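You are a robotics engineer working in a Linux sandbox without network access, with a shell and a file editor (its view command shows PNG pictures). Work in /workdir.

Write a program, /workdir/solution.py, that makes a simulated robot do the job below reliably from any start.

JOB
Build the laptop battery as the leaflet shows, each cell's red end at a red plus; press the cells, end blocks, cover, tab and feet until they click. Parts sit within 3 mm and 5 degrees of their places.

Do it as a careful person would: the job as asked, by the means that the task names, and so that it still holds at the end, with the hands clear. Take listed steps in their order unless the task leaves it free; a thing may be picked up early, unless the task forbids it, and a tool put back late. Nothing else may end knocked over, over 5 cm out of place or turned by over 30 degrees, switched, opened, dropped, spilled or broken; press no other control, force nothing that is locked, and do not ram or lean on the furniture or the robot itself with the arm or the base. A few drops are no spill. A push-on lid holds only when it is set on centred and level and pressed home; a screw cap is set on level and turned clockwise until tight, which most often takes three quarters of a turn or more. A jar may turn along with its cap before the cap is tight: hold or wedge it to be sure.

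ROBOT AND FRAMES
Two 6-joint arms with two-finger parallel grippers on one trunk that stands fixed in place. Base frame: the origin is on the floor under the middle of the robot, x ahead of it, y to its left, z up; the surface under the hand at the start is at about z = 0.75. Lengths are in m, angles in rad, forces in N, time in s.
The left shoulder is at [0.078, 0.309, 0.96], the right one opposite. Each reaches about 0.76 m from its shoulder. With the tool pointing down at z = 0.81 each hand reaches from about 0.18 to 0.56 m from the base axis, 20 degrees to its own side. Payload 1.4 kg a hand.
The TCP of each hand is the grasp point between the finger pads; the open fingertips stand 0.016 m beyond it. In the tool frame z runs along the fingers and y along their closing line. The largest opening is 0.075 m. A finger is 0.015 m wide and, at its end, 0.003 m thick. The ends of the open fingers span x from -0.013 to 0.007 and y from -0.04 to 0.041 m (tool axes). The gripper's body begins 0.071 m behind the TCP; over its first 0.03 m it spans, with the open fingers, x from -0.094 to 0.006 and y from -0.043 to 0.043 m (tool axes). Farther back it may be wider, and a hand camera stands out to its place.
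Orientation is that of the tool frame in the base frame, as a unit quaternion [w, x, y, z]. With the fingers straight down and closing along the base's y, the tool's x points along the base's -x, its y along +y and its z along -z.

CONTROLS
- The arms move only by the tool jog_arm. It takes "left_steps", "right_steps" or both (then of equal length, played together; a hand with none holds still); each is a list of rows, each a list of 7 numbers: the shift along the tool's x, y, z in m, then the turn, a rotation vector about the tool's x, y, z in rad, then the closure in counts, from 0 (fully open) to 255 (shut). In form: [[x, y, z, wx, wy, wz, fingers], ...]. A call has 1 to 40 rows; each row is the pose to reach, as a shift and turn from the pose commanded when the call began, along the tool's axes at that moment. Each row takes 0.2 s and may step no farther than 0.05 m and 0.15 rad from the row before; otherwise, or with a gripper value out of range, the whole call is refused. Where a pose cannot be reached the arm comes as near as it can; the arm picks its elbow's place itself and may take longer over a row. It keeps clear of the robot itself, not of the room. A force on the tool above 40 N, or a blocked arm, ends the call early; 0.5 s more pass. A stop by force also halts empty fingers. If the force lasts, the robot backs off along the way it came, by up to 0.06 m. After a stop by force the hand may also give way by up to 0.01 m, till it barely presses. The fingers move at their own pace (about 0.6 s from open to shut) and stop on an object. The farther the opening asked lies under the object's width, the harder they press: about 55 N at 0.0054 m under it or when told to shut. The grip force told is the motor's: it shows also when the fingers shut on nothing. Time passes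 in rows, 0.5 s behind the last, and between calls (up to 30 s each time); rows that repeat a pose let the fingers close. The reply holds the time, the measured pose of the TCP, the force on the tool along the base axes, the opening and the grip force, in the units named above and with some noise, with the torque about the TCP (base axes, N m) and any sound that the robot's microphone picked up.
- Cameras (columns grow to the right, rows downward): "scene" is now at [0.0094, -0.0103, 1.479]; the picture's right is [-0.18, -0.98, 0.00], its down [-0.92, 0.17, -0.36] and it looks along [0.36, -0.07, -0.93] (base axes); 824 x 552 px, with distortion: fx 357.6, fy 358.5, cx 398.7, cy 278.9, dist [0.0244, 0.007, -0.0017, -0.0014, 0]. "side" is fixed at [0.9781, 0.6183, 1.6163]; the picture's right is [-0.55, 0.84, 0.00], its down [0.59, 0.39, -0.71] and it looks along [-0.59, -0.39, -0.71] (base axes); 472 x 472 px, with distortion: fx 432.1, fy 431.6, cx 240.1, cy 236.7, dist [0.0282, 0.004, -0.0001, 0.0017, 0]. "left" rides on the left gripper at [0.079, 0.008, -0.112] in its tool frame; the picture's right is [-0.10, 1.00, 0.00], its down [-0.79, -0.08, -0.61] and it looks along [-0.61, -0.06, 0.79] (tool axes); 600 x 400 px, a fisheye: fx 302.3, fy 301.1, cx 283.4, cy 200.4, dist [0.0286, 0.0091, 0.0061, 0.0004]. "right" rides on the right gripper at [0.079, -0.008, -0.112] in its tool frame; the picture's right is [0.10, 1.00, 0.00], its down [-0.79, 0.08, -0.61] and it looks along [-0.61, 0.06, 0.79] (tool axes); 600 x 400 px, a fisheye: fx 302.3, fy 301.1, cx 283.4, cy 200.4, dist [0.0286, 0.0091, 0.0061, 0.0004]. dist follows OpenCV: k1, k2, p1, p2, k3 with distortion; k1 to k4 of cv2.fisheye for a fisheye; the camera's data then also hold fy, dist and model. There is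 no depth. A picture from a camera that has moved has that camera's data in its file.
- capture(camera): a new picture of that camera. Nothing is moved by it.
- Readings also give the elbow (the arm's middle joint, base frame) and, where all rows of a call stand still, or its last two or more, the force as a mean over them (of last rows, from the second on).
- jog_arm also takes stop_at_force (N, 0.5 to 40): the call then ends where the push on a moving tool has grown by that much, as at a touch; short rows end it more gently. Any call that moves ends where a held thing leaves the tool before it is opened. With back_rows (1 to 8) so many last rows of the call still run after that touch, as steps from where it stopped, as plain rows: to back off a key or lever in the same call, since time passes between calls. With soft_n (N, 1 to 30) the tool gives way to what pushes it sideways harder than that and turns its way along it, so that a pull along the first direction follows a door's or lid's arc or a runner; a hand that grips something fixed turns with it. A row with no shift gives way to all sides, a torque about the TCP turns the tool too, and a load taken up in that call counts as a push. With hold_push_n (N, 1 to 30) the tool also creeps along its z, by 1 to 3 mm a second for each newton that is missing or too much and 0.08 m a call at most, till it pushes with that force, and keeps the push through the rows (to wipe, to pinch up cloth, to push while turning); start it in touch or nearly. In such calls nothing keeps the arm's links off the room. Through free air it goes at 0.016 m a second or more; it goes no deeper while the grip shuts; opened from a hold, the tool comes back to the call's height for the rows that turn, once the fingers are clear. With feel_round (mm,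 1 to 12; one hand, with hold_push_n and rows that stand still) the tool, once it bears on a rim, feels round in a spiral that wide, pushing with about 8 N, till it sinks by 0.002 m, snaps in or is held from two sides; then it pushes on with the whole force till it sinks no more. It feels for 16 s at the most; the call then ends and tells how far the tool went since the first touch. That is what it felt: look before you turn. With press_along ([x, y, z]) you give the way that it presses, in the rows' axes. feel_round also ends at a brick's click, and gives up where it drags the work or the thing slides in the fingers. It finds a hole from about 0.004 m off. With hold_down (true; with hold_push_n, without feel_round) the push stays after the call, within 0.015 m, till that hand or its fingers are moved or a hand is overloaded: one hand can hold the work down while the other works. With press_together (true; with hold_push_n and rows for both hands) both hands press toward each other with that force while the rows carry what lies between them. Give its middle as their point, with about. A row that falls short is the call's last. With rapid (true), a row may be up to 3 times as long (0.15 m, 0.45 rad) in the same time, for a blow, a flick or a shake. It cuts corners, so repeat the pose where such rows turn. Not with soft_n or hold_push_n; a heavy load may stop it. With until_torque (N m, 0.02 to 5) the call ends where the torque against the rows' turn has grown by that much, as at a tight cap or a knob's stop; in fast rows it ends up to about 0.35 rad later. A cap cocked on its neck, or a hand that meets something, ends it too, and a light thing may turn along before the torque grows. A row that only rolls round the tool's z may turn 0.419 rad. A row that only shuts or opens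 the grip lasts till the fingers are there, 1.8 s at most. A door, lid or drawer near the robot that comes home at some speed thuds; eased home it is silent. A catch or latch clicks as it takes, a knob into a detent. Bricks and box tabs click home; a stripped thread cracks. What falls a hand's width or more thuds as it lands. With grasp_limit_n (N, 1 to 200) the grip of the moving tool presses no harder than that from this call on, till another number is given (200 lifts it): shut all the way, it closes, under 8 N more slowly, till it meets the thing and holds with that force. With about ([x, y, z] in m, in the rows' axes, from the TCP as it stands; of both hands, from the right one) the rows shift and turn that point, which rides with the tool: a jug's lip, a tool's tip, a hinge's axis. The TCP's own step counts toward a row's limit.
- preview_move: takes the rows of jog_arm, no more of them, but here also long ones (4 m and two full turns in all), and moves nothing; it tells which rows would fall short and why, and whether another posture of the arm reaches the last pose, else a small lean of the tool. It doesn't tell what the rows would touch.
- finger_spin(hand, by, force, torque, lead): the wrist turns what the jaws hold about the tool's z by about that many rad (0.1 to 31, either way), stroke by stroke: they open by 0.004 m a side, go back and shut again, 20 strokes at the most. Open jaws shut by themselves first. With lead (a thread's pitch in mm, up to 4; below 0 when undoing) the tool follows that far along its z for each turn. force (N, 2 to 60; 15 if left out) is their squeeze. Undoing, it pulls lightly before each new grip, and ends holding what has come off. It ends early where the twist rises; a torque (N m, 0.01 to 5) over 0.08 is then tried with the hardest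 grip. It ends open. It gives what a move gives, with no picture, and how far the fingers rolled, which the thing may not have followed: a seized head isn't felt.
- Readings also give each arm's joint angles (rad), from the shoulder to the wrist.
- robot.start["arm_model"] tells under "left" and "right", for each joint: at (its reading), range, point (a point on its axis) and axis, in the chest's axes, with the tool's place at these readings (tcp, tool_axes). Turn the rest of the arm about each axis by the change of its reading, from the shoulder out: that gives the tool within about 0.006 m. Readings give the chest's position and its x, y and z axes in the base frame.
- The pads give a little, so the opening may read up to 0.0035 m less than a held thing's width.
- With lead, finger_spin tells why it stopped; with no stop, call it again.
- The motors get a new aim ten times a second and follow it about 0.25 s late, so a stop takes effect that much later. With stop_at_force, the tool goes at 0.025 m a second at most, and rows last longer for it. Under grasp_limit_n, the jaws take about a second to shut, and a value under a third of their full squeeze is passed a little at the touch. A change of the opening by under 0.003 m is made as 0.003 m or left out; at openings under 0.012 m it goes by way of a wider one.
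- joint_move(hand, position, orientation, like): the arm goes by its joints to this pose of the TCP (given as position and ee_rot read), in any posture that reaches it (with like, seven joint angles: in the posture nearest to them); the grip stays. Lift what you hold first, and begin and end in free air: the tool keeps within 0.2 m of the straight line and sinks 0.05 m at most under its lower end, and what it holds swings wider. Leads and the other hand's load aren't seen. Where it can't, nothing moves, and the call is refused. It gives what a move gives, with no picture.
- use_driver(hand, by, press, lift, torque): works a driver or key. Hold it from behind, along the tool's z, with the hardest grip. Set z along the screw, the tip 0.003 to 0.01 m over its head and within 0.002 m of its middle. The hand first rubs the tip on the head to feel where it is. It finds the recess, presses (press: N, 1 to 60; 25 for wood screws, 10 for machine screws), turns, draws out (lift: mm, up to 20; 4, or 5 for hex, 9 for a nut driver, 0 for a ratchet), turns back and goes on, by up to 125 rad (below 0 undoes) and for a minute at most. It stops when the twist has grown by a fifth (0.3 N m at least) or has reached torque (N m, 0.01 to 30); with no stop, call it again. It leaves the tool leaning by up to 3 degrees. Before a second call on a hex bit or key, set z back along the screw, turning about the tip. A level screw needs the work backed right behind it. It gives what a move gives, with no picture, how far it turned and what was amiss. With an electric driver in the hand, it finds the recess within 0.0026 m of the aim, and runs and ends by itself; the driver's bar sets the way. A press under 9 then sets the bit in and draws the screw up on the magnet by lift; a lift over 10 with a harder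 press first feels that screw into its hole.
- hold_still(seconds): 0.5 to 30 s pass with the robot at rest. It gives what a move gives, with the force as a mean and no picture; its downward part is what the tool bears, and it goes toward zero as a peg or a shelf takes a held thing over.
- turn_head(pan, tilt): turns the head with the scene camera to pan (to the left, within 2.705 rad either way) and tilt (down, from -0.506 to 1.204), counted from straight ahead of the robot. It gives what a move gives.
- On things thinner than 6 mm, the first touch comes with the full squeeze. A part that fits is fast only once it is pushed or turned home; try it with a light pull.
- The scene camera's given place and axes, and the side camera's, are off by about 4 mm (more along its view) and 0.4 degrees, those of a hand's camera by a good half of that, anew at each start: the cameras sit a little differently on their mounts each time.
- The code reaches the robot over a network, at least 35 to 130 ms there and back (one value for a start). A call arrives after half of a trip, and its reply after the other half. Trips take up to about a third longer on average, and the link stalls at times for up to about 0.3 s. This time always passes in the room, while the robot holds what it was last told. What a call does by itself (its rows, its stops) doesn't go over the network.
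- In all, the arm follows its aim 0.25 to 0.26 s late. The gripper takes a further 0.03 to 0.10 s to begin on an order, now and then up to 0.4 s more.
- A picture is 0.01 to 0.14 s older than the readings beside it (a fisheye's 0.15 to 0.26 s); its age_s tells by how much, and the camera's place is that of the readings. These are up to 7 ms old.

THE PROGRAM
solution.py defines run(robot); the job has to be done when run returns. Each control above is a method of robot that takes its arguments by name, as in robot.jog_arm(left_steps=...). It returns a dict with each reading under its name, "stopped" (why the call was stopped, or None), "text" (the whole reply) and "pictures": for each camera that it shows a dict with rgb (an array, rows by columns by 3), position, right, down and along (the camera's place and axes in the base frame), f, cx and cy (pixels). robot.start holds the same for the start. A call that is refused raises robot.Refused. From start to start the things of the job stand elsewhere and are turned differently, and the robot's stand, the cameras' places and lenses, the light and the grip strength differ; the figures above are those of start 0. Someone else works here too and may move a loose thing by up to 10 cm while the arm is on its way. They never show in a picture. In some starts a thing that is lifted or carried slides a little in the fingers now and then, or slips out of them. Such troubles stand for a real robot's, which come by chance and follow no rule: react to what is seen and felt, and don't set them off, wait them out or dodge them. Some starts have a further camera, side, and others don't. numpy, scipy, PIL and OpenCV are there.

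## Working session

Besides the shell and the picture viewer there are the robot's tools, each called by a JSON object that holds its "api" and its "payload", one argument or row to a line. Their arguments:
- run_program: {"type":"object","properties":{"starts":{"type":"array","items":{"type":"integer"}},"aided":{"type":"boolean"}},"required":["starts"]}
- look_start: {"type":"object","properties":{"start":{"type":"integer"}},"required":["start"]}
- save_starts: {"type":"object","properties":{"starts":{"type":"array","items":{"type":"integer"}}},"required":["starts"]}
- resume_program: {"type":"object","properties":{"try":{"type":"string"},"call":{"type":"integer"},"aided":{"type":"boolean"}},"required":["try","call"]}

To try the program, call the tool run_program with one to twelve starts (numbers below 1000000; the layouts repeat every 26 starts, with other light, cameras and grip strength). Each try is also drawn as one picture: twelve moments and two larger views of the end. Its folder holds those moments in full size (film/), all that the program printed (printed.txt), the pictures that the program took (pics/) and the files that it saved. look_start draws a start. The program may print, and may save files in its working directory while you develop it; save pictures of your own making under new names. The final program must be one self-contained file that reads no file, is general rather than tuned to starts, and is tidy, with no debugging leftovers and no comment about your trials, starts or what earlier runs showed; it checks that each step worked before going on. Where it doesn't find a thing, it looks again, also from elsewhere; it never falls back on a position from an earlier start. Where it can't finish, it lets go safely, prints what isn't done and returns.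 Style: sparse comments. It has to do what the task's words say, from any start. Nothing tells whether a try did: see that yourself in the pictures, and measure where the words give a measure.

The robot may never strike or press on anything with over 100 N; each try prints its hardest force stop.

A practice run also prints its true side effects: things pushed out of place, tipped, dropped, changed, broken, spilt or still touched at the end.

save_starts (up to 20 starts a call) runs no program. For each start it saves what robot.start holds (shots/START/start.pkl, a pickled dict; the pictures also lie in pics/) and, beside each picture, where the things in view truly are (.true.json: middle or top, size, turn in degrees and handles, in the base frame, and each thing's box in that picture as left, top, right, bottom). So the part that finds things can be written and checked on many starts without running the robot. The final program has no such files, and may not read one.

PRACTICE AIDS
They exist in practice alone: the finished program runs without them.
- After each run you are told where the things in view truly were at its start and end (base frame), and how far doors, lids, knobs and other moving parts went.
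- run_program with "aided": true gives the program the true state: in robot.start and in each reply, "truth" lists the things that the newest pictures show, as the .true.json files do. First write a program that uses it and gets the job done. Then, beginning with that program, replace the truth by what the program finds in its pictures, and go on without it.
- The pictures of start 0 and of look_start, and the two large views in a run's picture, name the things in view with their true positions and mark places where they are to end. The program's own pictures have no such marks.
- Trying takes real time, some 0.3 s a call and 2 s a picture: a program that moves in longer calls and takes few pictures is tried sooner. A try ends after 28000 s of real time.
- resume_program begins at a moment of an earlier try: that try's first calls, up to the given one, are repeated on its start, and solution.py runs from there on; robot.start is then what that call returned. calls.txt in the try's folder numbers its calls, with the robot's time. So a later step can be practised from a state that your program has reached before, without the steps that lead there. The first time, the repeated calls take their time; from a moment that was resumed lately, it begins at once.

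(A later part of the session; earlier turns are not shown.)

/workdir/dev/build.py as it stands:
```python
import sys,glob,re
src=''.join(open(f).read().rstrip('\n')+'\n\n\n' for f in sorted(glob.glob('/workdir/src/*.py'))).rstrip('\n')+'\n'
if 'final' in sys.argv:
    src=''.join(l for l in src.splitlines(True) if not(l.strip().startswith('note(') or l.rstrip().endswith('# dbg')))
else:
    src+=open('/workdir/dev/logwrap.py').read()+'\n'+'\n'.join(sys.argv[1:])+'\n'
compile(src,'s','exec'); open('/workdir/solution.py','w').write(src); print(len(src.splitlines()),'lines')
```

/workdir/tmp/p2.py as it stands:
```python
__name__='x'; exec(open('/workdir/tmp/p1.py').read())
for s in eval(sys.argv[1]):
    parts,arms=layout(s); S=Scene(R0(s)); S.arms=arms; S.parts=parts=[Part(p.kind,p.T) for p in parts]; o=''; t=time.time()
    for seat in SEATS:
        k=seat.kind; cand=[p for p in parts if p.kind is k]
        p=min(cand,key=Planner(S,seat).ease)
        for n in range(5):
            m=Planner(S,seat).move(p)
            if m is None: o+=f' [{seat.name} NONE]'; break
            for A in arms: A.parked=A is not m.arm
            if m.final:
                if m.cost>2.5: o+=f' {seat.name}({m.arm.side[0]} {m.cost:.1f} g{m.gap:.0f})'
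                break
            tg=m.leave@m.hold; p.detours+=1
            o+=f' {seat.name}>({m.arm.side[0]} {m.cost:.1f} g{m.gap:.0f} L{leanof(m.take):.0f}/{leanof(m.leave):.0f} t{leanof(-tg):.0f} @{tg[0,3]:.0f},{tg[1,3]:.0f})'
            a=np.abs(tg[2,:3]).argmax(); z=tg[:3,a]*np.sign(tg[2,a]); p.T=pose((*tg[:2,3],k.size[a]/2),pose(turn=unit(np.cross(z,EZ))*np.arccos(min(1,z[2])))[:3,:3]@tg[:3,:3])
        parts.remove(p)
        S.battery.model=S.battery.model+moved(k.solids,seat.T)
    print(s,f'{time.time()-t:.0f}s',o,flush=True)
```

```bash
cd /workdir && python3 dev/build.py && (timeout 500 python3 tmp/p2.py 'range(0,26,2)' > tmp/pa.txt & timeout 500 python3 tmp/p2.py 'range(1,26,2)' > tmp/pb.txt; wait; cat tmp/pa.txt tmp/pb.txt | sort -n | cut -c1-260)
```

```text
2089 lines
0 13s  cutout>(r 12.9 g10 L36/36 t90 @270,-55) cutout>(r 5.8 g10 L42/43 t5 @270,-55) tab(r 2.9 g10)
1 7s 
2 15s  gauge>(r 4.7 g10 L46/35 t9 @225,-115) contact block(r 4.8 g6) tab>(l 8.6 g6 L30/30 t30 @0,-115)
3 8s  cell 6>(l 3.2 g10 L0/0 t0 @-182,18) right foot>(r 6.3 g10 L28/41 t23 @90,-55)
4 13s  cell 6>(l 3.8 g10 L8/8 t0 @-278,-98) board(r 5.7 g10) left foot>(r 16.4 g10 L41/40 t90 @45,-55) left foot>(l 6.5 g10 L46/35 t9 @0,-115)
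5 12s  cutout>(l 13.0 g6 L8/8 t90 @-225,-115) cutout>(l 5.8 g10 L50/35 t5 @-225,-115)
6 7s  gauge>(r 4.8 g10 L24/8 t0 @180,-115) cell 3(l 2.6 g10) cell 5(l 2.8 g10) cell 6>(l 5.7 g6 L25/16 t0 @-278,-40) board(r 4.3 g10)
7 8s  gauge(r 3.2 g10)
8 9s  gauge>(r 3.8 g10 L0/0 t0 @180,-115) cell 6>(l 4.3 g10 L26/20 t0 @-278,-40)
9 11s  cell 3>(l 3.5 g10 L4/4 t0 @-182,-98) cell 6>(l 3.5 g10 L4/4 t0 @-182,-98) cutout>(r 4.7 g10 L42/39 t9 @270,-55) right foot>(r 6.4 g10 L31/41 t23 @180,-10)
10 7s  cell 6(l 3.2 g10)
11 6s  gauge>(r 4.3 g10 L0/0 t0 @180,-115) cell 6(l 3.1 g10)
12 7s  gauge(r 2.6 g10) cover(r 2.6 g10)
13 7s  cell 6>(l 13.3 g7 L44/28 t0 @-182,-98)
14 11s  gauge>(r 6.0 g10 L38/33 t19 @180,-115) contact block>(r 5.3 g10 L38/33 t19 @270,-55)
15 11s  gauge>(r 3.9 g10 L16/16 t0 @180,-115) board(r 5.7 g10) cutout>(l 9.4 g6 L38/37 t15 @-225,-115)
16 16s  cell 6>(l 3.1 g10 L6/0 t0 @-182,18) cutout(r 2.9 g10) right foot>(r 14.9 g6 L40/40 t90 @180,-10) right foot>(r 5.5 g10 L50/31 t9 @180,-10) tab>(r 4.5 g10 L32/32 t0 @270,-115)
17 7s  gauge(r 3.1 g10) cell 6(l 2.5 g10)
18 10s  gauge>(r 4.7 g10 L0/0 t0 @180,-115) contact block(r 4.6 g10) cell 3(l 3.9 g10) cell 5>(l 3.4 g10 L0/0 t0 @-278,-98) cell 6>(l 4.1 g10 L10/8 t0 @-278,-40) board(r 2.9 g10)
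19 12s  gauge(r 2.8 g10) cell 2>(l 5.1 g10 L6/0 t0 @-182,-98) cell 3>(l 4.7 g10 L12/12 t0 @-182,-98) cell 5>(l 4.6 g10 L13/4 t0 @-278,-98) cell 6>(l 7.2 g10 L30/28 t0 @-225,-115) right foot>(r 8.7 g10 L43/45 t23 @180,-10)
20 9s  contact block(r 2.9 g10) cell 6(r 3.0 g6)
21 14s  cell 2(r 3.9 g10) cell 3>(l 3.9 g10 L4/4 t0 @-182,-98) cell 5>(l 3.5 g10 L4/4 t0 @-182,-98) cell 6>(l 6.8 g10 L38/32 t0 @-225,-115)
22 14s  cell 3(r 3.2 g10) cell 5>(l 3.7 g10 L6/0 t0 @-278,-98) cell 6>(l 3.7 g10 L0/0 t0 @-182,-98) board(r 12.7 g10)
23 15s  gauge>(r 19.5 g10 L16/25 t9 @180,-10) left foot>(r 4.0 g10 L20/20 t0 @135,-115) right foot>(l 17.8 g10 L42/39 t9 @90,-115)
24 5s  cell 6(r 2.5 g10)
25 15s  tab>(r 11.9 g6 L8/8 t90 @45,-115) tab>(l 6.2 g10 L50/31 t9 @45,-55)
```

{"api": "run_program", "payload": {
  "starts": [51,52,53,54,55,58,61,66,67,74,77,92],
  "aided": true
}}

```text
start 51: the program ran to its end; ended at 800 s after 434 calls; force stops 0; side effects: none; picture: runs/035_start51/film.png
truly, at the start (base frame, m): red protection board middle [0.477, -0.183, 0.759], turned 80.0 degrees; yellow thermal cutout middle [0.24, -0.202, 0.769], turned -90.0 degrees; green round cell middle [0.379, 0.224, 0.769], turned -102.0 degrees; green round cell middle [0.359, 0.131, 0.769], turned 78.0 degrees; green round cell middle [0.436, 0.212, 0.769], turned 78.0 degrees; green round cell middle [0.415, 0.118, 0.769], turned -102.0 degrees; green round cell middle [0.492, 0.2, 0.769], turned -102.0 degrees; green round cell middle [0.472, 0.106, 0.769], turned -102.0 degrees; blue contact block middle [0.345, -0.24, 0.767], turned -30.0 degrees; white charge gauge middle [0.432, -0.282, 0.767], turned -137.0 degrees; black battery cover middle [0.32, -0.047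, 0.768], turned -102.0 degrees; orange release tab middle [0.246, -0.092, 0.757], turned -122.0 degrees; grey battery foot middle [0.255, -0.019, 0.755], turned 34.0 degrees; grey battery foot middle [0.225, -0.346, 0.765], turned -13.0 degrees; battery mat board middle [0.377, -0.06, 0.758], turned -102.0 degrees; grey battery shell middle [0.416, -0.068, 0.768], turned -102.0 degrees
truly, at the end (base frame, m): red protection board middle [0.423, -0.04, 0.772], turned 78.0 degrees; yellow thermal cutout middle [0.401, -0.135, 0.772], turned -102.0 degrees; green round cell middle [0.418, -0.139, 0.772], turned -103.0 degrees; green round cell middle [0.384, -0.132, 0.772], turned -102.0 degrees; green round cell middle [0.399, -0.065, 0.772], turned -102.0 degrees; green round cell middle [0.447, -0.005, 0.772], turned -102.0 degrees; green round cell middle [0.413, 0.003, 0.772], turned -102.0 degrees; green round cell middle [0.433, -0.072, 0.772], turned -102.0 degrees; blue contact block middle [0.391, -0.181, 0.773], turned 78.0 degrees; white charge gauge middle [0.44, 0.044, 0.773], turned -101.0 degrees; black battery cover middle [0.416, -0.068, 0.779], turned -103.0 degrees; orange release tab middle [0.428, -0.071, 0.79], turned 78.0 degrees; grey battery foot middle [0.433, 0.012, 0.79], turned 78.0 degrees; grey battery foot middle [0.398, -0.148, 0.79], turned 79.0 degrees; battery leaflet middle [0.54, 0.504, 0.883], turned -82.0 degrees; copper heat sink middle [0.529, -0.331, 0.766], turned -104.0 degrees
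truly, parts that move: f five key slides from 0 (shut) to 2 (open) mm: -0 at the start, -0 to -0 on the way, -0 at the end; f six key slides from 0 (shut) to 2 (open) mm: -0 at the start, -0 to -0 on the way, -0 at the end; f four key slides from 0 (shut) to 2 (open) mm: -0 at the start, -0 to -0 on the way, -0 at the end; louder button slides from 0 (shut) to 1 (open) mm: -0 at the start, -0 to -0 on the way, -0 at the end; quieter button slides from 0 (shut) to 1 (open) mm: -0 at the start, -0 to -0 on the way, -0 at the end; fan wheel turns from 0 (shut) to 360 (open) degrees: -0 at the start, -0 to -0 on the way, -0 at the end; esc key slides from 0 (shut) to 2 (open) mm: -0 at the start, -0 to -0 on the way, -0 at the end; f one key slides from 0 (shut) to 2 (open) mm: -0 at the start, -0 to -0 on the way, -0 at the end
The battery is built.
calls 434 sim s 800 MB 174 real s 1035 cpu s 96

start 52: the program ran to its end; ended at 791 s after 437 calls; force stops 1, the hardest at 40 N; side effects: none; picture: runs/035_start52/film.png
truly, at the start (base frame, m): red protection board middle [0.422, -0.228, 0.769], turned -153.0 degrees; yellow thermal cutout middle [0.471, -0.338, 0.754], turned 88.0 degrees; green round cell middle [0.431, 0.255, 0.769], turned -104.0 degrees; green round cell middle [0.408, 0.162, 0.769], turned 76.0 degrees; green round cell middle [0.488, 0.241, 0.769], turned 76.0 degrees; green round cell middle [0.464, 0.148, 0.769], turned -104.0 degrees; green round cell middle [0.544, 0.227, 0.769], turned -104.0 degrees; green round cell middle [0.52, 0.134, 0.769], turned -104.0 degrees; blue contact block middle [0.337, -0.332, 0.767], turned 153.0 degrees; white charge gauge middle [0.326, -0.382, 0.757], turned -95.0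 degrees; black battery cover middle [0.314, -0.025, 0.768], turned -103.0 degrees; orange release tab middle [0.241, -0.318, 0.763], turned 23.0 degrees; grey battery foot middle [0.523, -0.031, 0.765], turned -21.0 degrees; grey battery foot middle [0.297, -0.249, 0.765], turned -88.0 degrees; copper heat sink middle [0.563, -0.305, 0.766], turned -106.0 degrees; battery mat board middle [0.42, -0.029, 0.758], turned -104.0 degrees
truly, at the end (base frame, m): red protection board middle [0.466, -0.009, 0.772], turned -104.0 degrees; yellow thermal cutout middle [0.443, -0.103, 0.772], turned 76.0 degrees; green round cell middle [0.459, -0.109, 0.772], turned -104.0 degrees; green round cell middle [0.426, -0.1, 0.772], turned -104.0 degrees; green round cell middle [0.442, -0.033, 0.772], turned -104.0 degrees; green round cell middle [0.476, -0.042, 0.772], turned -104.0 degrees; green round cell middle [0.459, 0.033, 0.772], turned -104.0 degrees; green round cell middle [0.493, 0.025, 0.772], turned -104.0 degrees; blue contact block middle [0.431, -0.15, 0.773], turned -105.0 degrees; white charge gauge middle [0.487, 0.074, 0.773], turned 75.0 degrees; black battery cover middle [0.459, -0.038, 0.779], turned -104.0 degrees; orange release tab middle [0.472, -0.041, 0.79], turned 77.0 degrees; grey battery foot middle [0.439, -0.117, 0.79], turned -104.0 degrees; grey battery foot middle [0.48, 0.042, 0.79], turned -105.0 degrees; copper heat sink middle [0.563, -0.305, 0.766], turned -106.0 degrees; fan wheel middle [0.546, -0.354, 0.766], turned to -0.0 degrees (shut 0.0, open 360.0)
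truly, parts that move: fan wheel turns from 0 (shut) to 360 (open) degrees: -0 at the start, -0 to -0 on the way, -0 at the end; f five key slides from 0 (shut) to 2 (open) mm: -0 at the start, -0 to -0 on the way, -0 at the end; f four key slides from 0 (shut) to 2 (open) mm: -0 at the start, -0 to -0 on the way, -0 at the end; louder button slides from 0 (shut) to 1 (open) mm: -0 at the start, -0 to -0 on the way, -0 at the end; quieter button slides from 0 (shut) to 1 (open) mm: -0 at the start, -0 to -0 on the way, -0 at the end; f one key slides from 0 (shut) to 2 (open) mm: -0 at the start, -0 to -0 on the way, -0 at the end; f two key slides from 0 (shut) to 2 (open) mm: -0 at the start, -0 to -0 on the way, -0 at the end; front right heat sink screw turns from 0 (shut) to 2320 (open) degrees: 0 at the start, 0 to 0 on the way, 0 at the end
The battery is built.
calls 437 sim s 790 MB 175 real s 979 cpu s 75

start 53: the program ran to its end; ended at 711 s after 377 calls; force stops 1, the hardest at 40 N; side effects: none; picture: runs/035_start53/film.png
truly, at the start (base frame, m): red protection board middle [0.522, -0.286, 0.769], turned -8.0 degrees; yellow thermal cutout middle [0.352, -0.237, 0.769], turned 107.0 degrees; green round cell middle [0.374, 0.28, 0.769], turned -88.0 degrees; green round cell middle [0.343, 0.181, 0.769], turned 86.0 degrees; green round cell middle [0.432, 0.281, 0.769], turned 92.0 degrees; green round cell middle [0.434, 0.185, 0.769], turned -88.0 degrees; green round cell middle [0.49, 0.283, 0.769], turned -88.0 degrees; green round cell middle [0.515, 0.189, 0.771], turned 150.0 degrees; blue contact block middle [0.433, -0.308, 0.767], turned 14.0 degrees; white charge gauge middle [0.316, -0.034, 0.757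], turned 172.0 degrees; black battery cover middle [0.381, 0.002, 0.768], turned -88.0 degrees; orange release tab middle [0.471, -0.363, 0.755], turned 172.0 degrees; grey battery foot middle [0.313, 0.063, 0.755], turned 157.0 degrees; grey battery foot middle [0.439, -0.184, 0.765], turned -178.0 degrees; battery mat board middle [0.439, 0.003, 0.758], turned -88.0 degrees; grey battery shell middle [0.479, 0.005, 0.768], turned -88.0 degrees
truly, at the end (base frame, m): red protection board middle [0.479, 0.035, 0.772], turned 92.0 degrees; yellow thermal cutout middle [0.481, -0.064, 0.772], turned 92.0 degrees; green round cell middle [0.497, 0.005, 0.772], turned -88.0 degrees; green round cell middle [0.464, -0.065, 0.772], turned -88.0 degrees; green round cell middle [0.462, 0.004, 0.772], turned -88.0 degrees; green round cell middle [0.495, 0.074, 0.772], turned -89.0 degrees; green round cell middle [0.499, -0.064, 0.772], turned -89.0 degrees; green round cell middle [0.46, 0.073, 0.772], turned -89.0 degrees; blue contact block middle [0.483, -0.111, 0.773], turned 91.0 degrees; white charge gauge middle [0.476, 0.12, 0.773], turned 92.0 degrees; black battery cover middle [0.479, 0.005, 0.779], turned -88.0 degrees; orange release tab middle [0.492, 0.005, 0.79], turned -89.0 degrees; grey battery foot middle [0.477, 0.087, 0.79], turned -88.0 degrees; grey battery foot middle [0.482, -0.077, 0.79], turned 92.0 degrees; battery leaflet middle [0.462, 0.59, 0.883], turned -68.0 degrees; top key middle [0.589, 0.366, 0.774], slid to -0.0 (shut 0.0, open 0.002)
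truly, parts that move: top key slides from 0 (shut) to 2 (open) mm: -0 at the start, -0 to -0 on the way, -0 at the end; prt key slides from 0 (shut) to 2 (open) mm: -0 at the start, -0 to -0 on the way, -0 at the end; power button slides from 0 (shut) to 1 (open) mm: -0 at the start, -0 to -0 on the way, -0 at the end; f five key slides from 0 (shut) to 2 (open) mm: -0 at the start, -0 to -0 on the way, -0 at the end; louder button slides from 0 (shut) to 1 (open) mm: -0 at the start, -0 to -0 on the way, -0 at the end; quieter button slides from 0 (shut) to 1 (open) mm: -0 at the start, -0 to -0 on the way, -0 at the end; f one key slides from 0 (shut) to 2 (open) mm: -0 at the start, -0 to -0 on the way, -0 at the end; f two key slides from 0 (shut) to 2 (open) mm: -0 at the start, -0 to -0 on the way, -0 at the end
The battery is built.
calls 377 sim s 711 MB 169 real s 891 cpu s 63

start 54: the program ran to its end; ended at 808 s after 443 calls; force stops 0; side effects: none; picture: runs/035_start54/film.png
truly, at the start (base frame, m): red protection board middle [0.461, -0.287, 0.766], turned 68.0 degrees; yellow thermal cutout middle [0.428, -0.191, 0.769], turned 147.0 degrees; green round cell middle [0.328, 0.338, 0.769], turned -89.0 degrees; green round cell middle [0.33, 0.242, 0.769], turned 91.0 degrees; green round cell middle [0.386, 0.339, 0.769], turned 91.0 degrees; green round cell middle [0.369, 0.245, 0.769], turned -83.0 degrees; green round cell middle [0.444, 0.341, 0.769], turned -89.0 degrees; green round cell middle [0.446, 0.245, 0.769], turned -89.0 degrees; blue contact block middle [0.512, -0.178, 0.764], turned 142.0 degrees; white charge gauge middle [0.345, -0.285, 0.76], turned 63.0 degrees; black battery cover middle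 [0.335, 0.06, 0.768], turned -89.0 degrees; orange release tab middle [0.266, 0.067, 0.757], turned 116.0 degrees; grey battery foot middle [0.306, -0.119, 0.765], turned -5.0 degrees; grey battery foot middle [0.377, -0.21, 0.765], turned -139.0 degrees; battery mat board middle [0.393, 0.061, 0.758], turned -89.0 degrees; grey battery shell middle [0.433, 0.062, 0.768], turned -89.0 degrees
truly, at the end (base frame, m): red protection board middle [0.433, 0.092, 0.772], turned 92.0 degrees; yellow thermal cutout middle [0.435, -0.006, 0.772], turned 90.0 degrees; green round cell middle [0.453, -0.006, 0.772], turned -88.0 degrees; green round cell middle [0.418, -0.007, 0.772], turned -88.0 degrees; green round cell middle [0.416, 0.062, 0.772], turned -88.0 degrees; green round cell middle [0.449, 0.132, 0.772], turned -89.0 degrees; green round cell middle [0.414, 0.131, 0.772], turned -89.0 degrees; green round cell middle [0.451, 0.063, 0.772], turned -89.0 degrees; blue contact block middle [0.436, -0.053, 0.773], turned 91.0 degrees; white charge gauge middle [0.431, 0.178, 0.773], turned -89.0 degrees; black battery cover middle [0.434, 0.062, 0.779], turned -89.0 degrees; orange release tab middle [0.447, 0.063, 0.79], turned -88.0 degrees; grey battery foot middle [0.432, 0.144, 0.79], turned 92.0 degrees; grey battery foot middle [0.435, -0.02, 0.79], turned -88.0 degrees; battery leaflet middle [0.418, 0.647, 0.883], turned -69.0 degrees; top key middle [0.543, 0.423, 0.774], slid to -0.0 (shut 0.0, open 0.002)
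truly, parts that move: top key slides from 0 (shut) to 2 (open) mm: -0 at the start, -0 to -0 on the way, -0 at the end; num key slides from 0 (shut) to 2 (open) mm: -0 at the start, -0 to -0 on the way, -0 at the end; scr key slides from 0 (shut) to 2 (open) mm: -0 at the start, -0 to -0 on the way, -0 at the end; f five key slides from 0 (shut) to 2 (open) mm: -0 at the start, -0 to -0 on the way, -0 at the end; f four key slides from 0 (shut) to 2 (open) mm: -0 at the start, -0 to -0 on the way, -0 at the end; louder button slides from 0 (shut) to 1 (open) mm: -0 at the start, -0 to -0 on the way, -0 at the end; quieter button slides from 0 (shut) to 1 (open) mm: -0 at the start, -0 to -0 on the way, -0 at the end; fan wheel turns from 0 (shut) to 360 (open) degrees: -0 at the start, -0 to -0 on the way, -0 at the end
The battery is built.
calls 443 sim s 808 MB 185 real s 1016 cpu s 80

start 55: the program ran to its end; ended at 848 s after 446 calls; force stops 0; side effects: none; picture: runs/035_start55/film.png
truly, at the start (base frame, m): red protection board middle [0.476, -0.202, 0.769], turned -86.0 degrees; yellow thermal cutout middle [0.361, -0.244, 0.759], turned -62.0 degrees; green round cell middle [0.343, 0.296, 0.769], turned -82.0 degrees; green round cell middle [0.356, 0.201, 0.769], turned 98.0 degrees; green round cell middle [0.4, 0.304, 0.769], turned 98.0 degrees; green round cell middle [0.414, 0.209, 0.769], turned -82.0 degrees; green round cell middle [0.458, 0.312, 0.769], turned -82.0 degrees; green round cell middle [0.493, 0.233, 0.769], turned 119.0 degrees; blue contact block middle [0.388, -0.354, 0.757], turned 178.0 degrees; white charge gauge middle [0.463, -0.319, 0.757], turned 176.0 degrees; black battery cover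 middle [0.356, 0.005, 0.768], turned 106.0 degrees; orange release tab middle [0.407, -0.158, 0.765], turned -77.0 degrees; grey battery foot middle [0.56, -0.033, 0.762], turned 99.0 degrees; grey battery foot middle [0.368, -0.167, 0.765], turned -87.0 degrees; battery leaflet middle [0.397, 0.614, 0.883], turned -62.0 degrees; battery mat board middle [0.439, 0.029, 0.758], turned -82.0 degrees
truly, at the end (base frame, m): red protection board middle [0.476, 0.064, 0.772], turned -82.0 degrees; yellow thermal cutout middle [0.489, -0.033, 0.772], turned -83.0 degrees; green round cell middle [0.497, 0.037, 0.772], turned -82.0 degrees; green round cell middle [0.462, 0.032, 0.772], turned -82.0 degrees; green round cell middle [0.453, 0.1, 0.772], turned -81.0 degrees; green round cell middle [0.487, 0.105, 0.772], turned -82.0 degrees; green round cell middle [0.506, -0.032, 0.772], turned -82.0 degrees; green round cell middle [0.472, -0.036, 0.772], turned -82.0 degrees; blue contact block middle [0.496, -0.08, 0.773], turned 97.0 degrees; white charge gauge middle [0.463, 0.149, 0.773], turned -83.0 degrees; black battery cover middle [0.479, 0.034, 0.779], turned -82.0 degrees; orange release tab middle [0.492, 0.036, 0.79], turned -83.0 degrees; grey battery foot middle [0.491, -0.047, 0.79], turned -84.0 degrees; grey battery foot middle [0.468, 0.116, 0.79], turned -83.0 degrees; battery leaflet middle [0.397, 0.614, 0.883], turned -62.0 degrees; top key middle [0.548, 0.406, 0.774], slid to -0.0 (shut 0.0, open 0.002)
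truly, parts that move: top key slides from 0 (shut) to 2 (open) mm: -0 at the start, -0 to -0 on the way, -0 at the end; prt key slides from 0 (shut) to 2 (open) mm: -0 at the start, -0 to -0 on the way, -0 at the end; scr key slides from 0 (shut) to 2 (open) mm: -0 at the start, -0 to -0 on the way, -0 at the end; power button slides from 0 (shut) to 1 (open) mm: -0 at the start, -0 to -0 on the way, -0 at the end; f five key slides from 0 (shut) to 2 (open) mm: -0 at the start, -0 to -0 on the way, -0 at the end; louder button slides from 0 (shut) to 1 (open) mm: -0 at the start, -0 to -0 on the way, -0 at the end; quieter button slides from 0 (shut) to 1 (open) mm: -0 at the start, -0 to -0 on the way, -0 at the end; fan wheel turns from 0 (shut) to 360 (open) degrees: -0 at the start, -0 to -0 on the way, -0 at the end
The battery is built.
calls 446 sim s 847 MB 181 real s 1066 cpu s 75

start 58: the program ran to its end; ended at 1638 s after 796 calls; force stops 0; side effects: none; picture: runs/035_start58/film.png
truly, at the start (base frame, m): red protection board middle [0.65, -0.256, 0.769], turned -64.0 degrees; yellow thermal cutout middle [0.512, -0.189, 0.769], turned -125.0 degrees; green round cell middle [0.449, 0.261, 0.769], turned -85.0 degrees; green round cell middle [0.429, 0.151, 0.77], turned 24.0 degrees; green round cell middle [0.507, 0.266, 0.769], turned 95.0 degrees; green round cell middle [0.515, 0.171, 0.769], turned -85.0 degrees; green round cell middle [0.607, 0.339, 0.766], turned 159.0 degrees; green round cell middle [0.573, 0.176, 0.769], turned -85.0 degrees; blue contact block middle [0.469, -0.241, 0.767], turned -5.0 degrees; white charge gauge middle [0.492, -0.348, 0.763], turned -170.0 degrees; black battery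 cover middle [0.473, -0.016, 0.768], turned -85.0 degrees; orange release tab middle [0.452, -0.365, 0.755], turned 81.0 degrees; grey battery foot middle [0.588, -0.24, 0.765], turned -97.0 degrees; grey battery foot middle [0.458, -0.293, 0.765], turned -83.0 degrees; battery leaflet middle [0.52, 0.576, 0.883], turned -65.0 degrees; top key middle [0.659, 0.36, 0.774], slid to -0.0 (shut 0.0, open 0.002)
truly, at the end (base frame, m): red protection board middle [0.65, -0.257, 0.769], turned -64.0 degrees; yellow thermal cutout middle [0.512, -0.189, 0.769], turned -124.0 degrees; green round cell middle [0.45, 0.261, 0.769], turned -85.0 degrees; green round cell middle [0.429, 0.151, 0.77], turned 24.0 degrees; green round cell middle [0.507, 0.266, 0.769], turned 95.0 degrees; green round cell middle [0.516, 0.17, 0.769], turned -85.0 degrees; green round cell middle [0.607, 0.339, 0.766], turned 159.0 degrees; green round cell middle [0.569, 0.228, 0.769], turned -85.0 degrees; blue contact block middle [0.471, -0.24, 0.767], turned -115.0 degrees; white charge gauge middle [0.562, 0.107, 0.773], turned -86.0 degrees; black battery cover middle [0.473, -0.016, 0.768], turned -85.0 degrees; orange release tab middle [0.452, -0.365, 0.755], turned 81.0 degrees; grey battery foot middle [0.588, -0.24, 0.765], turned -97.0 degrees; grey battery foot middle [0.458, -0.293, 0.765], turned -83.0 degrees; battery leaflet middle [0.52, 0.576, 0.883], turned -65.0 degrees
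truly, parts that move: top key slides from 0 (shut) to 2 (open) mm: -0 at the start, -0 to -0 on the way, -0 at the end; brk key slides from 0 (shut) to 2 (open) mm: -0 at the start, -0 to -0 on the way, -0 at the end; f five key slides from 0 (shut) to 2 (open) mm: -0 at the start, -0 to -0 on the way, -0 at the end; f four key slides from 0 (shut) to 2 (open) mm: -0 at the start, -0 to -0 on the way, -0 at the end; louder button slides from 0 (shut) to 1 (open) mm: -0 at the start, -0 to -0 on the way, -0 at the end; quieter button slides from 0 (shut) to 1 (open) mm: -0 at the start, -0 to -0 on the way, -0 at the end; fan wheel turns from 0 (shut) to 360 (open) degrees: -0 at the start, -0 to -0 on the way, -0 at the end; f two key slides from 0 (shut) to 2 (open) mm: -0 at the start, -0 to -0 on the way, -0 at the end
Trouble: something is in the way of the right hand
Trouble: something is in the way of the right hand
Trouble: something is in the way of the right hand
Trouble: something is in the way of the right hand
Trouble: the contact block does not go in
Trouble: the contact block does not go in
Trouble: the contact block does not go in
Trouble: the contact block does not go in
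Trouble: the contact block does not go in
Trouble: the contact block does not go in
Trouble: the contact block does not go in
Trouble: the contact block does not go in
Trouble: the contact block does not go in
Trouble: the contact block does not go in
Not done: contact block, cell 1, cell 2, cell 3, cell 4, cell 5, cell 6, board, cutout, cover, left foot, right foot, tab
calls 796 sim s 1638 MB 187 real s 1964 cpu s 219

start 61: the program ran to its end; ended at 957 s after 493 calls; force stops 0; side effects: none; picture: runs/035_start61/film.png
truly, at the start (base frame, m): red protection board middle [0.377, -0.221, 0.759], turned -84.0 degrees; yellow thermal cutout middle [0.476, -0.419, 0.754], turned 168.0 degrees; green round cell middle [0.45, 0.195, 0.769], turned -90.0 degrees; green round cell middle [0.449, 0.099, 0.769], turned 90.0 degrees; green round cell middle [0.508, 0.194, 0.769], turned 90.0 degrees; green round cell middle [0.507, 0.098, 0.769], turned -90.0 degrees; green round cell middle [0.566, 0.194, 0.769], turned -90.0 degrees; green round cell middle [0.583, 0.152, 0.769], turned 4.0 degrees; blue contact block middle [0.496, -0.318, 0.767], turned -12.0 degrees; white charge gauge middle [0.499, -0.465, 0.757], turned -88.0 degrees; black battery cover middle [0.448, -0.083, 0.768], turned -90.0 degrees; orange release tab middle [0.393, -0.363, 0.762], turned 135.0 degrees; grey battery foot middle [0.624, -0.359, 0.755], turned 3.0 degrees; grey battery foot middle [0.617, -0.177, 0.762], turned -99.0 degrees; battery leaflet middle [0.55, 0.501, 0.883], turned -70.0 degrees; battery mat board middle [0.506, -0.084, 0.758], turned -90.0 degrees
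truly, at the end (base frame, m): red protection board middle [0.546, -0.055, 0.772], turned 90.0 degrees; yellow thermal cutout middle [0.545, -0.153, 0.772], turned -91.0 degrees; green round cell middle [0.563, -0.085, 0.773], turned -92.0 degrees; green round cell middle [0.562, -0.154, 0.772], turned -90.0 degrees; green round cell middle [0.528, -0.154, 0.772], turned -92.0 degrees; green round cell middle [0.563, -0.016, 0.772], turned -91.0 degrees; green round cell middle [0.528, -0.085, 0.772], turned -91.0 degrees; green round cell middle [0.529, -0.016, 0.772], turned -90.0 degrees; blue contact block middle [0.545, -0.2, 0.773], turned -90.0 degrees; white charge gauge middle [0.547, 0.031, 0.773], turned -92.0 degrees; black battery cover middle [0.546, -0.085, 0.779], turned -91.0 degrees; orange release tab middle [0.559, -0.085, 0.79], turned 89.0 degrees; grey battery foot middle [0.547, -0.003, 0.79], turned 90.0 degrees; grey battery foot middle [0.545, -0.167, 0.79], turned -91.0 degrees; battery leaflet middle [0.55, 0.501, 0.883], turned -70.0 degrees
truly, parts that move: top key slides from 0 (shut) to 2 (open) mm: -0 at the start, -0 to -0 on the way, -0 at the end; power button slides from 0 (shut) to 1 (open) mm: -0 at the start, -0 to -0 on the way, -0 at the end; f five key slides from 0 (shut) to 2 (open) mm: -0 at the start, -0 to -0 on the way, -0 at the end; louder button slides from 0 (shut) to 1 (open) mm: -0 at the start, -0 to -0 on the way, -0 at the end; quieter button slides from 0 (shut) to 1 (open) mm: -0 at the start, -0 to -0 on the way, -0 at the end; fan wheel turns from 0 (shut) to 360 (open) degrees: -0 at the start, -0 to -0 on the way, -0 at the end; f two key slides from 0 (shut) to 2 (open) mm: -0 at the start, -0 to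 -0 on the way, -0 at the end; f one key slides from 0 (shut) to 2 (open) mm: -0 at the start, -0 to -0 on the way, -0 at the end
Trouble: the foot is not under the fingers
The battery is built.
calls 493 sim s 957 MB 200 real s 1132 cpu s 90

start 66: the program ran to its end; ended at 852 s after 439 calls; force stops 0; side effects: none; picture: runs/035_start66/film.png
truly, at the start (base frame, m): red protection board middle [0.297, -0.252, 0.759], turned 84.0 degrees; yellow thermal cutout middle [0.298, -0.091, 0.759], turned -59.0 degrees; green round cell middle [0.323, 0.259, 0.769], turned 60.0 degrees; green round cell middle [0.365, 0.184, 0.769], turned 89.0 degrees; green round cell middle [0.396, 0.279, 0.771], turned 44.0 degrees; green round cell middle [0.423, 0.182, 0.769], turned -91.0 degrees; green round cell middle [0.483, 0.277, 0.769], turned -91.0 degrees; green round cell middle [0.481, 0.181, 0.769], turned -91.0 degrees; blue contact block middle [0.377, -0.342, 0.76], turned -70.0 degrees; white charge gauge middle [0.536, -0.135, 0.76], turned -2.0 degrees; black battery cover middle [0.36, 0.002, 0.768], turned -91.0 degrees; orange release tab middle [0.298, -0.377, 0.755], turned -72.0 degrees; grey battery foot middle [0.445, -0.201, 0.765], turned 154.0 degrees; grey battery foot middle [0.396, -0.178, 0.765], turned -134.0 degrees; battery leaflet middle [0.472, 0.585, 0.883], turned -71.0 degrees; battery mat board middle [0.418, 0.001, 0.758], turned -91.0 degrees
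truly, at the end (base frame, m): red protection board middle [0.458, 0.029, 0.772], turned 89.0 degrees; yellow thermal cutout middle [0.456, -0.068, 0.772], turned -92.0 degrees; green round cell middle [0.442, 0.069, 0.772], turned -91.0 degrees; green round cell middle [0.439, -0.069, 0.772], turned -91.0 degrees; green round cell middle [0.441, 0.0, 0.772], turned -91.0 degrees; green round cell middle [0.475, -0.001, 0.772], turned -91.0 degrees; green round cell middle [0.474, -0.07, 0.772], turned -92.0 degrees; green round cell middle [0.477, 0.068, 0.772], turned -91.0 degrees; blue contact block middle [0.455, -0.116, 0.773], turned 89.0 degrees; white charge gauge middle [0.461, 0.115, 0.773], turned -91.0 degrees; black battery cover middle [0.458, -0.001, 0.779], turned -91.0 degrees; orange release tab middle [0.471, -0.001, 0.79], turned 90.0 degrees; grey battery foot middle [0.456, -0.083, 0.79], turned -90.0 degrees; grey battery foot middle [0.46, 0.081, 0.79], turned -91.0 degrees; battery leaflet middle [0.472, 0.585, 0.883], turned -71.0 degrees; top key middle [0.586, 0.355, 0.774], slid to -0.0 (shut 0.0, open 0.002)
truly, parts that move: top key slides from 0 (shut) to 2 (open) mm: -0 at the start, -0 to -0 on the way, -0 at the end; prt key slides from 0 (shut) to 2 (open) mm: -0 at the start, -0 to -0 on the way, -0 at the end; power button slides from 0 (shut) to 1 (open) mm: -0 at the start, -0 to -0 on the way, -0 at the end; f five key slides from 0 (shut) to 2 (open) mm: -0 at the start, -0 to -0 on the way, -0 at the end; louder button slides from 0 (shut) to 1 (open) mm: -0 at the start, -0 to -0 on the way, -0 at the end; quieter button slides from 0 (shut) to 1 (open) mm: -0 at the start, -0 to -0 on the way, -0 at the end; front left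 heat sink screw turns from 0 (shut) to 2320 (open) degrees: 0 at the start, 0 to 0 on the way, 0 at the end; front right heat sink screw turns from 0 (shut) to 2320 (open) degrees: 0 at the start, 0 to 0 on the way, 0 at the end
The battery is built.
calls 439 sim s 852 MB 186 real s 1036 cpu s 75

start 67: the program ran to its end; ended at 1008 s after 547 calls; force stops 0; side effects: none; picture: runs/035_start67/film.png
truly, at the start (base frame, m): red protection board middle [0.584, -0.135, 0.769], turned 100.0 degrees; yellow thermal cutout middle [0.615, 0.061, 0.754], turned -73.0 degrees; green round cell middle [0.368, 0.359, 0.769], turned -77.0 degrees; green round cell middle [0.39, 0.266, 0.769], turned 103.0 degrees; green round cell middle [0.424, 0.373, 0.769], turned 103.0 degrees; green round cell middle [0.446, 0.279, 0.769], turned -77.0 degrees; green round cell middle [0.481, 0.386, 0.769], turned -77.0 degrees; green round cell middle [0.503, 0.292, 0.769], turned -77.0 degrees; blue contact block middle [0.495, -0.189, 0.767], turned -71.0 degrees; white charge gauge middle [0.554, -0.251, 0.757], turned 169.0 degrees; black battery cover middle [0.431, 0.089, 0.768], turned -77.0 degrees; orange release tab middle [0.447, -0.151, 0.765], turned -78.0 degrees; grey battery foot middle [0.457, -0.225, 0.765], turned 103.0 degrees; grey battery foot middle [0.385, -0.026, 0.755], turned -83.0 degrees; battery mat board middle [0.488, 0.102, 0.758], turned -77.0 degrees; grey battery shell middle [0.527, 0.111, 0.768], turned -77.0 degrees
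truly, at the end (base frame, m): red protection board middle [0.52, 0.141, 0.772], turned 103.0 degrees; yellow thermal cutout middle [0.543, 0.045, 0.772], turned -77.0 degrees; green round cell middle [0.56, 0.048, 0.772], turned -77.0 degrees; green round cell middle [0.526, 0.04, 0.772], turned -77.0 degrees; green round cell middle [0.51, 0.108, 0.772], turned -77.0 degrees; green round cell middle [0.528, 0.183, 0.772], turned -77.0 degrees; green round cell middle [0.494, 0.175, 0.772], turned -77.0 degrees; green round cell middle [0.544, 0.115, 0.772], turned -77.0 degrees; blue contact block middle [0.553, -0.001, 0.773], turned -77.0 degrees; white charge gauge middle [0.501, 0.224, 0.773], turned 103.0 degrees; black battery cover middle [0.527, 0.112, 0.779], turned -77.0 degrees; orange release tab middle [0.54, 0.114, 0.79], turned -78.0 degrees; grey battery foot middle [0.545, 0.032, 0.79], turned 102.0 degrees; grey battery foot middle [0.509, 0.191, 0.79], turned -76.0 degrees; battery leaflet middle [0.393, 0.681, 0.883], turned -57.0 degrees; top key middle [0.562, 0.487, 0.774], slid to -0.0 (shut 0.0, open 0.002)
truly, parts that move: top key slides from 0 (shut) to 2 (open) mm: -0 at the start, -0 to -0 on the way, -0 at the end; power button slides from 0 (shut) to 1 (open) mm: -0 at the start, -0 to -0 on the way, -0 at the end; f five key slides from 0 (shut) to 2 (open) mm: -0 at the start, -0 to -0 on the way, -0 at the end; louder button slides from 0 (shut) to 1 (open) mm: -0 at the start, -0 to -0 on the way, -0 at the end; quieter button slides from 0 (shut) to 1 (open) mm: -0 at the start, -0 to -0 on the way, -0 at the end; fan wheel turns from 0 (shut) to 360 (open) degrees: -0 at the start, -0 to -0 on the way, -0 at the end; f two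 key slides from 0 (shut) to 2 (open) mm: -0 at the start, -0 to -0 on the way, -0 at the end; f one key slides from 0 (shut) to 2 (open) mm: -0 at the start, -0 to -0 on the way, -0 at the end
Trouble: the left arm stopped short: stopped in row 1 (left hand): the held thing left the tool; the commanded pose is now the measured one
Trouble: the left arm stopped short: stopped in row 1 (left hand): the held thing left the tool; the commanded pose is now the measured one
Trouble: the cell 3 is not seated
Trouble: the cell 6 is not seated
The battery is built.
calls 547 sim s 1008 MB 189 real s 1238 cpu s 132

start 74: the program ran to its end; ended at 894 s after 463 calls; force stops 0; side effects: none; picture: runs/035_start74/film.png
truly, at the start (base frame, m): red protection board middle [0.615, -0.104, 0.76], turned -100.0 degrees; yellow thermal cutout middle [0.381, -0.328, 0.769], turned -17.0 degrees; green round cell middle [0.518, 0.155, 0.769], turned -111.0 degrees; green round cell middle [0.474, 0.082, 0.769], turned 81.0 degrees; green round cell middle [0.546, 0.168, 0.769], turned 81.0 degrees; green round cell middle [0.531, 0.073, 0.769], turned -99.0 degrees; green round cell middle [0.603, 0.159, 0.769], turned -99.0 degrees; green round cell middle [0.588, 0.064, 0.769], turned -99.0 degrees; blue contact block middle [0.484, -0.48, 0.757], turned -83.0 degrees; white charge gauge middle [0.566, -0.438, 0.763], turned 86.0 degrees; black battery cover middle [0.445, -0.098, 0.768], turned -99.0 degrees; orange release tab middle [0.361, -0.263, 0.761], turned -145.0 degrees; grey battery foot middle [0.337, -0.457, 0.755], turned -166.0 degrees; grey battery foot middle [0.407, -0.468, 0.755], turned 71.0 degrees; battery mat board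 middle [0.502, -0.107, 0.758], turned -99.0 degrees; grey battery shell middle [0.541, -0.113, 0.768], turned -99.0 degrees
truly, at the end (base frame, m): red protection board middle [0.547, -0.084, 0.772], turned -99.0 degrees; yellow thermal cutout middle [0.531, -0.181, 0.772], turned -98.0 degrees; green round cell middle [0.548, -0.184, 0.772], turned -99.0 degrees; green round cell middle [0.525, -0.11, 0.772], turned -100.0 degrees; green round cell middle [0.514, -0.179, 0.772], turned -100.0 degrees; green round cell middle [0.57, -0.048, 0.772], turned -99.0 degrees; green round cell middle [0.536, -0.042, 0.772], turned -99.0 degrees; green round cell middle [0.559, -0.116, 0.772], turned -99.0 degrees; blue contact block middle [0.523, -0.227, 0.773], turned 81.0 degrees; white charge gauge middle [0.56, 0.001, 0.773], turned 80.0 degrees; black battery cover middle [0.542, -0.113, 0.779], turned -99.0 degrees; orange release tab middle [0.554, -0.115, 0.79], turned -98.0 degrees; grey battery foot middle [0.555, -0.032, 0.79], turned -100.0 degrees; grey battery foot middle [0.528, -0.194, 0.79], turned 81.0 degrees; battery leaflet middle [0.633, 0.465, 0.883], turned -79.0 degrees
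truly, parts that move: f five key slides from 0 (shut) to 2 (open) mm: -0 at the start, -0 to -0 on the way, -0 at the end; f four key slides from 0 (shut) to 2 (open) mm: -0 at the start, -0 to -0 on the way, -0 at the end; louder button slides from 0 (shut) to 1 (open) mm: -0 at the start, -0 to -0 on the way, -0 at the end; quieter button slides from 0 (shut) to 1 (open) mm: -0 at the start, -0 to -0 on the way, -0 at the end; fan wheel turns from 0 (shut) to 360 (open) degrees: -0 at the start, -0 to -0 on the way, -0 at the end; f two key slides from 0 (shut) to 2 (open) mm: -0 at the start, -0 to -0 on the way, -0 at the end; f one key slides from 0 (shut) to 2 (open) mm: -0 at the start, -0 to -0 on the way, -0 at the end; f six key slides from 0 (shut) to 2 (open) mm: -0 at the start, -0 to -0 on the way, -0 at the end
Trouble: the cell 4 is not seated
Trouble: the left arm stopped short: stopped in row 14 (left hand): the held thing left the tool; the commanded pose is now the measured one
The battery is built.
calls 463 sim s 894 MB 188 real s 1068 cpu s 119

start 77: the program ran to its end; ended at 864 s after 476 calls; force stops 0; side effects: none; picture: runs/035_start77/film.png
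truly, at the start (base frame, m): red protection board middle [0.477, -0.183, 0.759], turned 80.0 degrees; yellow thermal cutout middle [0.24, -0.202, 0.769], turned -90.0 degrees; green round cell middle [0.379, 0.224, 0.769], turned -102.0 degrees; green round cell middle [0.359, 0.131, 0.769], turned 78.0 degrees; green round cell middle [0.436, 0.212, 0.769], turned 78.0 degrees; green round cell middle [0.415, 0.118, 0.769], turned -102.0 degrees; green round cell middle [0.492, 0.2, 0.769], turned -102.0 degrees; green round cell middle [0.472, 0.106, 0.769], turned -102.0 degrees; blue contact block middle [0.345, -0.24, 0.767], turned -30.0 degrees; white charge gauge middle [0.432, -0.282, 0.767], turned -137.0 degrees; black battery cover middle [0.32, -0.047, 0.768], turned -102.0 degrees; orange release tab middle [0.246, -0.092, 0.757], turned -122.0 degrees; grey battery foot middle [0.255, -0.019, 0.755], turned 34.0 degrees; grey battery foot middle [0.225, -0.346, 0.765], turned -13.0 degrees; battery mat board middle [0.377, -0.06, 0.758], turned -102.0 degrees; grey battery shell middle [0.416, -0.068, 0.768], turned -102.0 degrees
truly, at the end (base frame, m): red protection board middle [0.423, -0.039, 0.772], turned 78.0 degrees; yellow thermal cutout middle [0.402, -0.134, 0.772], turned -102.0 degrees; green round cell middle [0.433, -0.072, 0.772], turned -102.0 degrees; green round cell middle [0.384, -0.132, 0.772], turned -102.0 degrees; green round cell middle [0.399, -0.065, 0.772], turned -103.0 degrees; green round cell middle [0.418, -0.139, 0.772], turned -103.0 degrees; green round cell middle [0.414, 0.003, 0.772], turned -102.0 degrees; green round cell middle [0.447, -0.005, 0.772], turned -102.0 degrees; blue contact block middle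 [0.391, -0.181, 0.773], turned 78.0 degrees; white charge gauge middle [0.44, 0.045, 0.773], turned -101.0 degrees; black battery cover middle [0.416, -0.068, 0.779], turned -102.0 degrees; orange release tab middle [0.429, -0.071, 0.79], turned 77.0 degrees; grey battery foot middle [0.434, 0.012, 0.79], turned 78.0 degrees; grey battery foot middle [0.398, -0.148, 0.79], turned 79.0 degrees; battery leaflet middle [0.54, 0.504, 0.883], turned -82.0 degrees; copper heat sink middle [0.529, -0.331, 0.766], turned -104.0 degrees
truly, parts that move: f five key slides from 0 (shut) to 2 (open) mm: -0 at the start, -0 to -0 on the way, -0 at the end; f four key slides from 0 (shut) to 2 (open) mm: -0 at the start, -0 to -0 on the way, -0 at the end; louder button slides from 0 (shut) to 1 (open) mm: -0 at the start, -0 to -0 on the way, -0 at the end; quieter button slides from 0 (shut) to 1 (open) mm: -0 at the start, -0 to -0 on the way, -0 at the end; fan wheel turns from 0 (shut) to 360 (open) degrees: -0 at the start, -0 to -0 on the way, -0 at the end; front left heat sink screw turns from 0 (shut) to 2320 (open) degrees: 0 at the start, 0 to 0 on the way, 0 at the end; front right heat sink screw turns from 0 (shut) to 2320 (open) degrees: 0 at the start, 0 to 0 on the way, 0 at the end; f one key slides from 0 (shut) to 2 (open) mm: -0 at the start, -0 to -0 on the way, -0 at the end
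Trouble: the right arm stopped short: stopped in row 6 (right hand): the held thing left the tool; the commanded pose is now the measured one
The battery is built.
calls 476 sim s 864 MB 190 real s 1102 cpu s 106

start 92: the program ran to its end; ended at 875 s after 462 calls; force stops 0; side effects: none; picture: runs/035_start92/film.png
truly, at the start (base frame, m): red protection board middle [0.297, -0.252, 0.759], turned 84.0 degrees; yellow thermal cutout middle [0.298, -0.091, 0.759], turned -59.0 degrees; green round cell middle [0.323, 0.259, 0.769], turned 60.0 degrees; green round cell middle [0.365, 0.184, 0.769], turned 89.0 degrees; green round cell middle [0.396, 0.279, 0.771], turned 44.0 degrees; green round cell middle [0.423, 0.182, 0.769], turned -91.0 degrees; green round cell middle [0.483, 0.277, 0.769], turned -91.0 degrees; green round cell middle [0.481, 0.181, 0.769], turned -91.0 degrees; blue contact block middle [0.377, -0.342, 0.76], turned -70.0 degrees; white charge gauge middle [0.536, -0.135, 0.76], turned -2.0 degrees; black battery cover middle [0.36, 0.002, 0.768], turned -91.0 degrees; orange release tab middle [0.298, -0.377, 0.755], turned -72.0 degrees; grey battery foot middle [0.445, -0.201, 0.765], turned 154.0 degrees; grey battery foot middle [0.396, -0.178, 0.765], turned -134.0 degrees; battery mat board middle [0.418, 0.001, 0.758], turned -91.0 degrees; grey battery shell middle [0.458, 0.0, 0.768], turned -91.0 degrees
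truly, at the end (base frame, m): red protection board middle [0.459, 0.029, 0.772], turned 88.0 degrees; yellow thermal cutout middle [0.456, -0.069, 0.772], turned -92.0 degrees; green round cell middle [0.442, 0.069, 0.772], turned -91.0 degrees; green round cell middle [0.439, -0.069, 0.772], turned -91.0 degrees; green round cell middle [0.441, 0.0, 0.772], turned -92.0 degrees; green round cell middle [0.475, -0.001, 0.772], turned -91.0 degrees; green round cell middle [0.474, -0.07, 0.772], turned -92.0 degrees; green round cell middle [0.477, 0.068, 0.772], turned -91.0 degrees; blue contact block middle [0.456, -0.116, 0.773], turned 88.0 degrees; white charge gauge middle [0.461, 0.115, 0.773], turned 89.0 degrees; black battery cover middle [0.458, 0.0, 0.779], turned -92.0 degrees; orange release tab middle [0.471, -0.001, 0.79], turned 90.0 degrees; grey battery foot middle [0.46, 0.082, 0.79], turned -92.0 degrees; grey battery foot middle [0.456, -0.082, 0.79], turned -90.0 degrees; battery leaflet middle [0.472, 0.585, 0.883], turned -71.0 degrees; top key middle [0.586, 0.355, 0.774], slid to -0.0 (shut 0.0, open 0.002)
truly, parts that move: top key slides from 0 (shut) to 2 (open) mm: -0 at the start, -0 to -0 on the way, -0 at the end; prt key slides from 0 (shut) to 2 (open) mm: -0 at the start, -0 to -0 on the way, -0 at the end; f five key slides from 0 (shut) to 2 (open) mm: -0 at the start, -0 to -0 on the way, -0 at the end; f four key slides from 0 (shut) to 2 (open) mm: -0 at the start, -0 to -0 on the way, -0 at the end; louder button slides from 0 (shut) to 1 (open) mm: -0 at the start, -0 to -0 on the way, -0 at the end; quieter button slides from 0 (shut) to 1 (open) mm: -0 at the start, -0 to -0 on the way, -0 at the end; fan wheel turns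 from 0 (shut) to 360 (open) degrees: -0 at the start, -0 to -0 on the way, -0 at the end; front left heat sink screw turns from 0 (shut) to 2320 (open) degrees: 0 at the start, 0 to 0 on the way, 0 at the end
The battery is built.
calls 462 sim s 875 MB 192 real s 1085 cpu s 96
```

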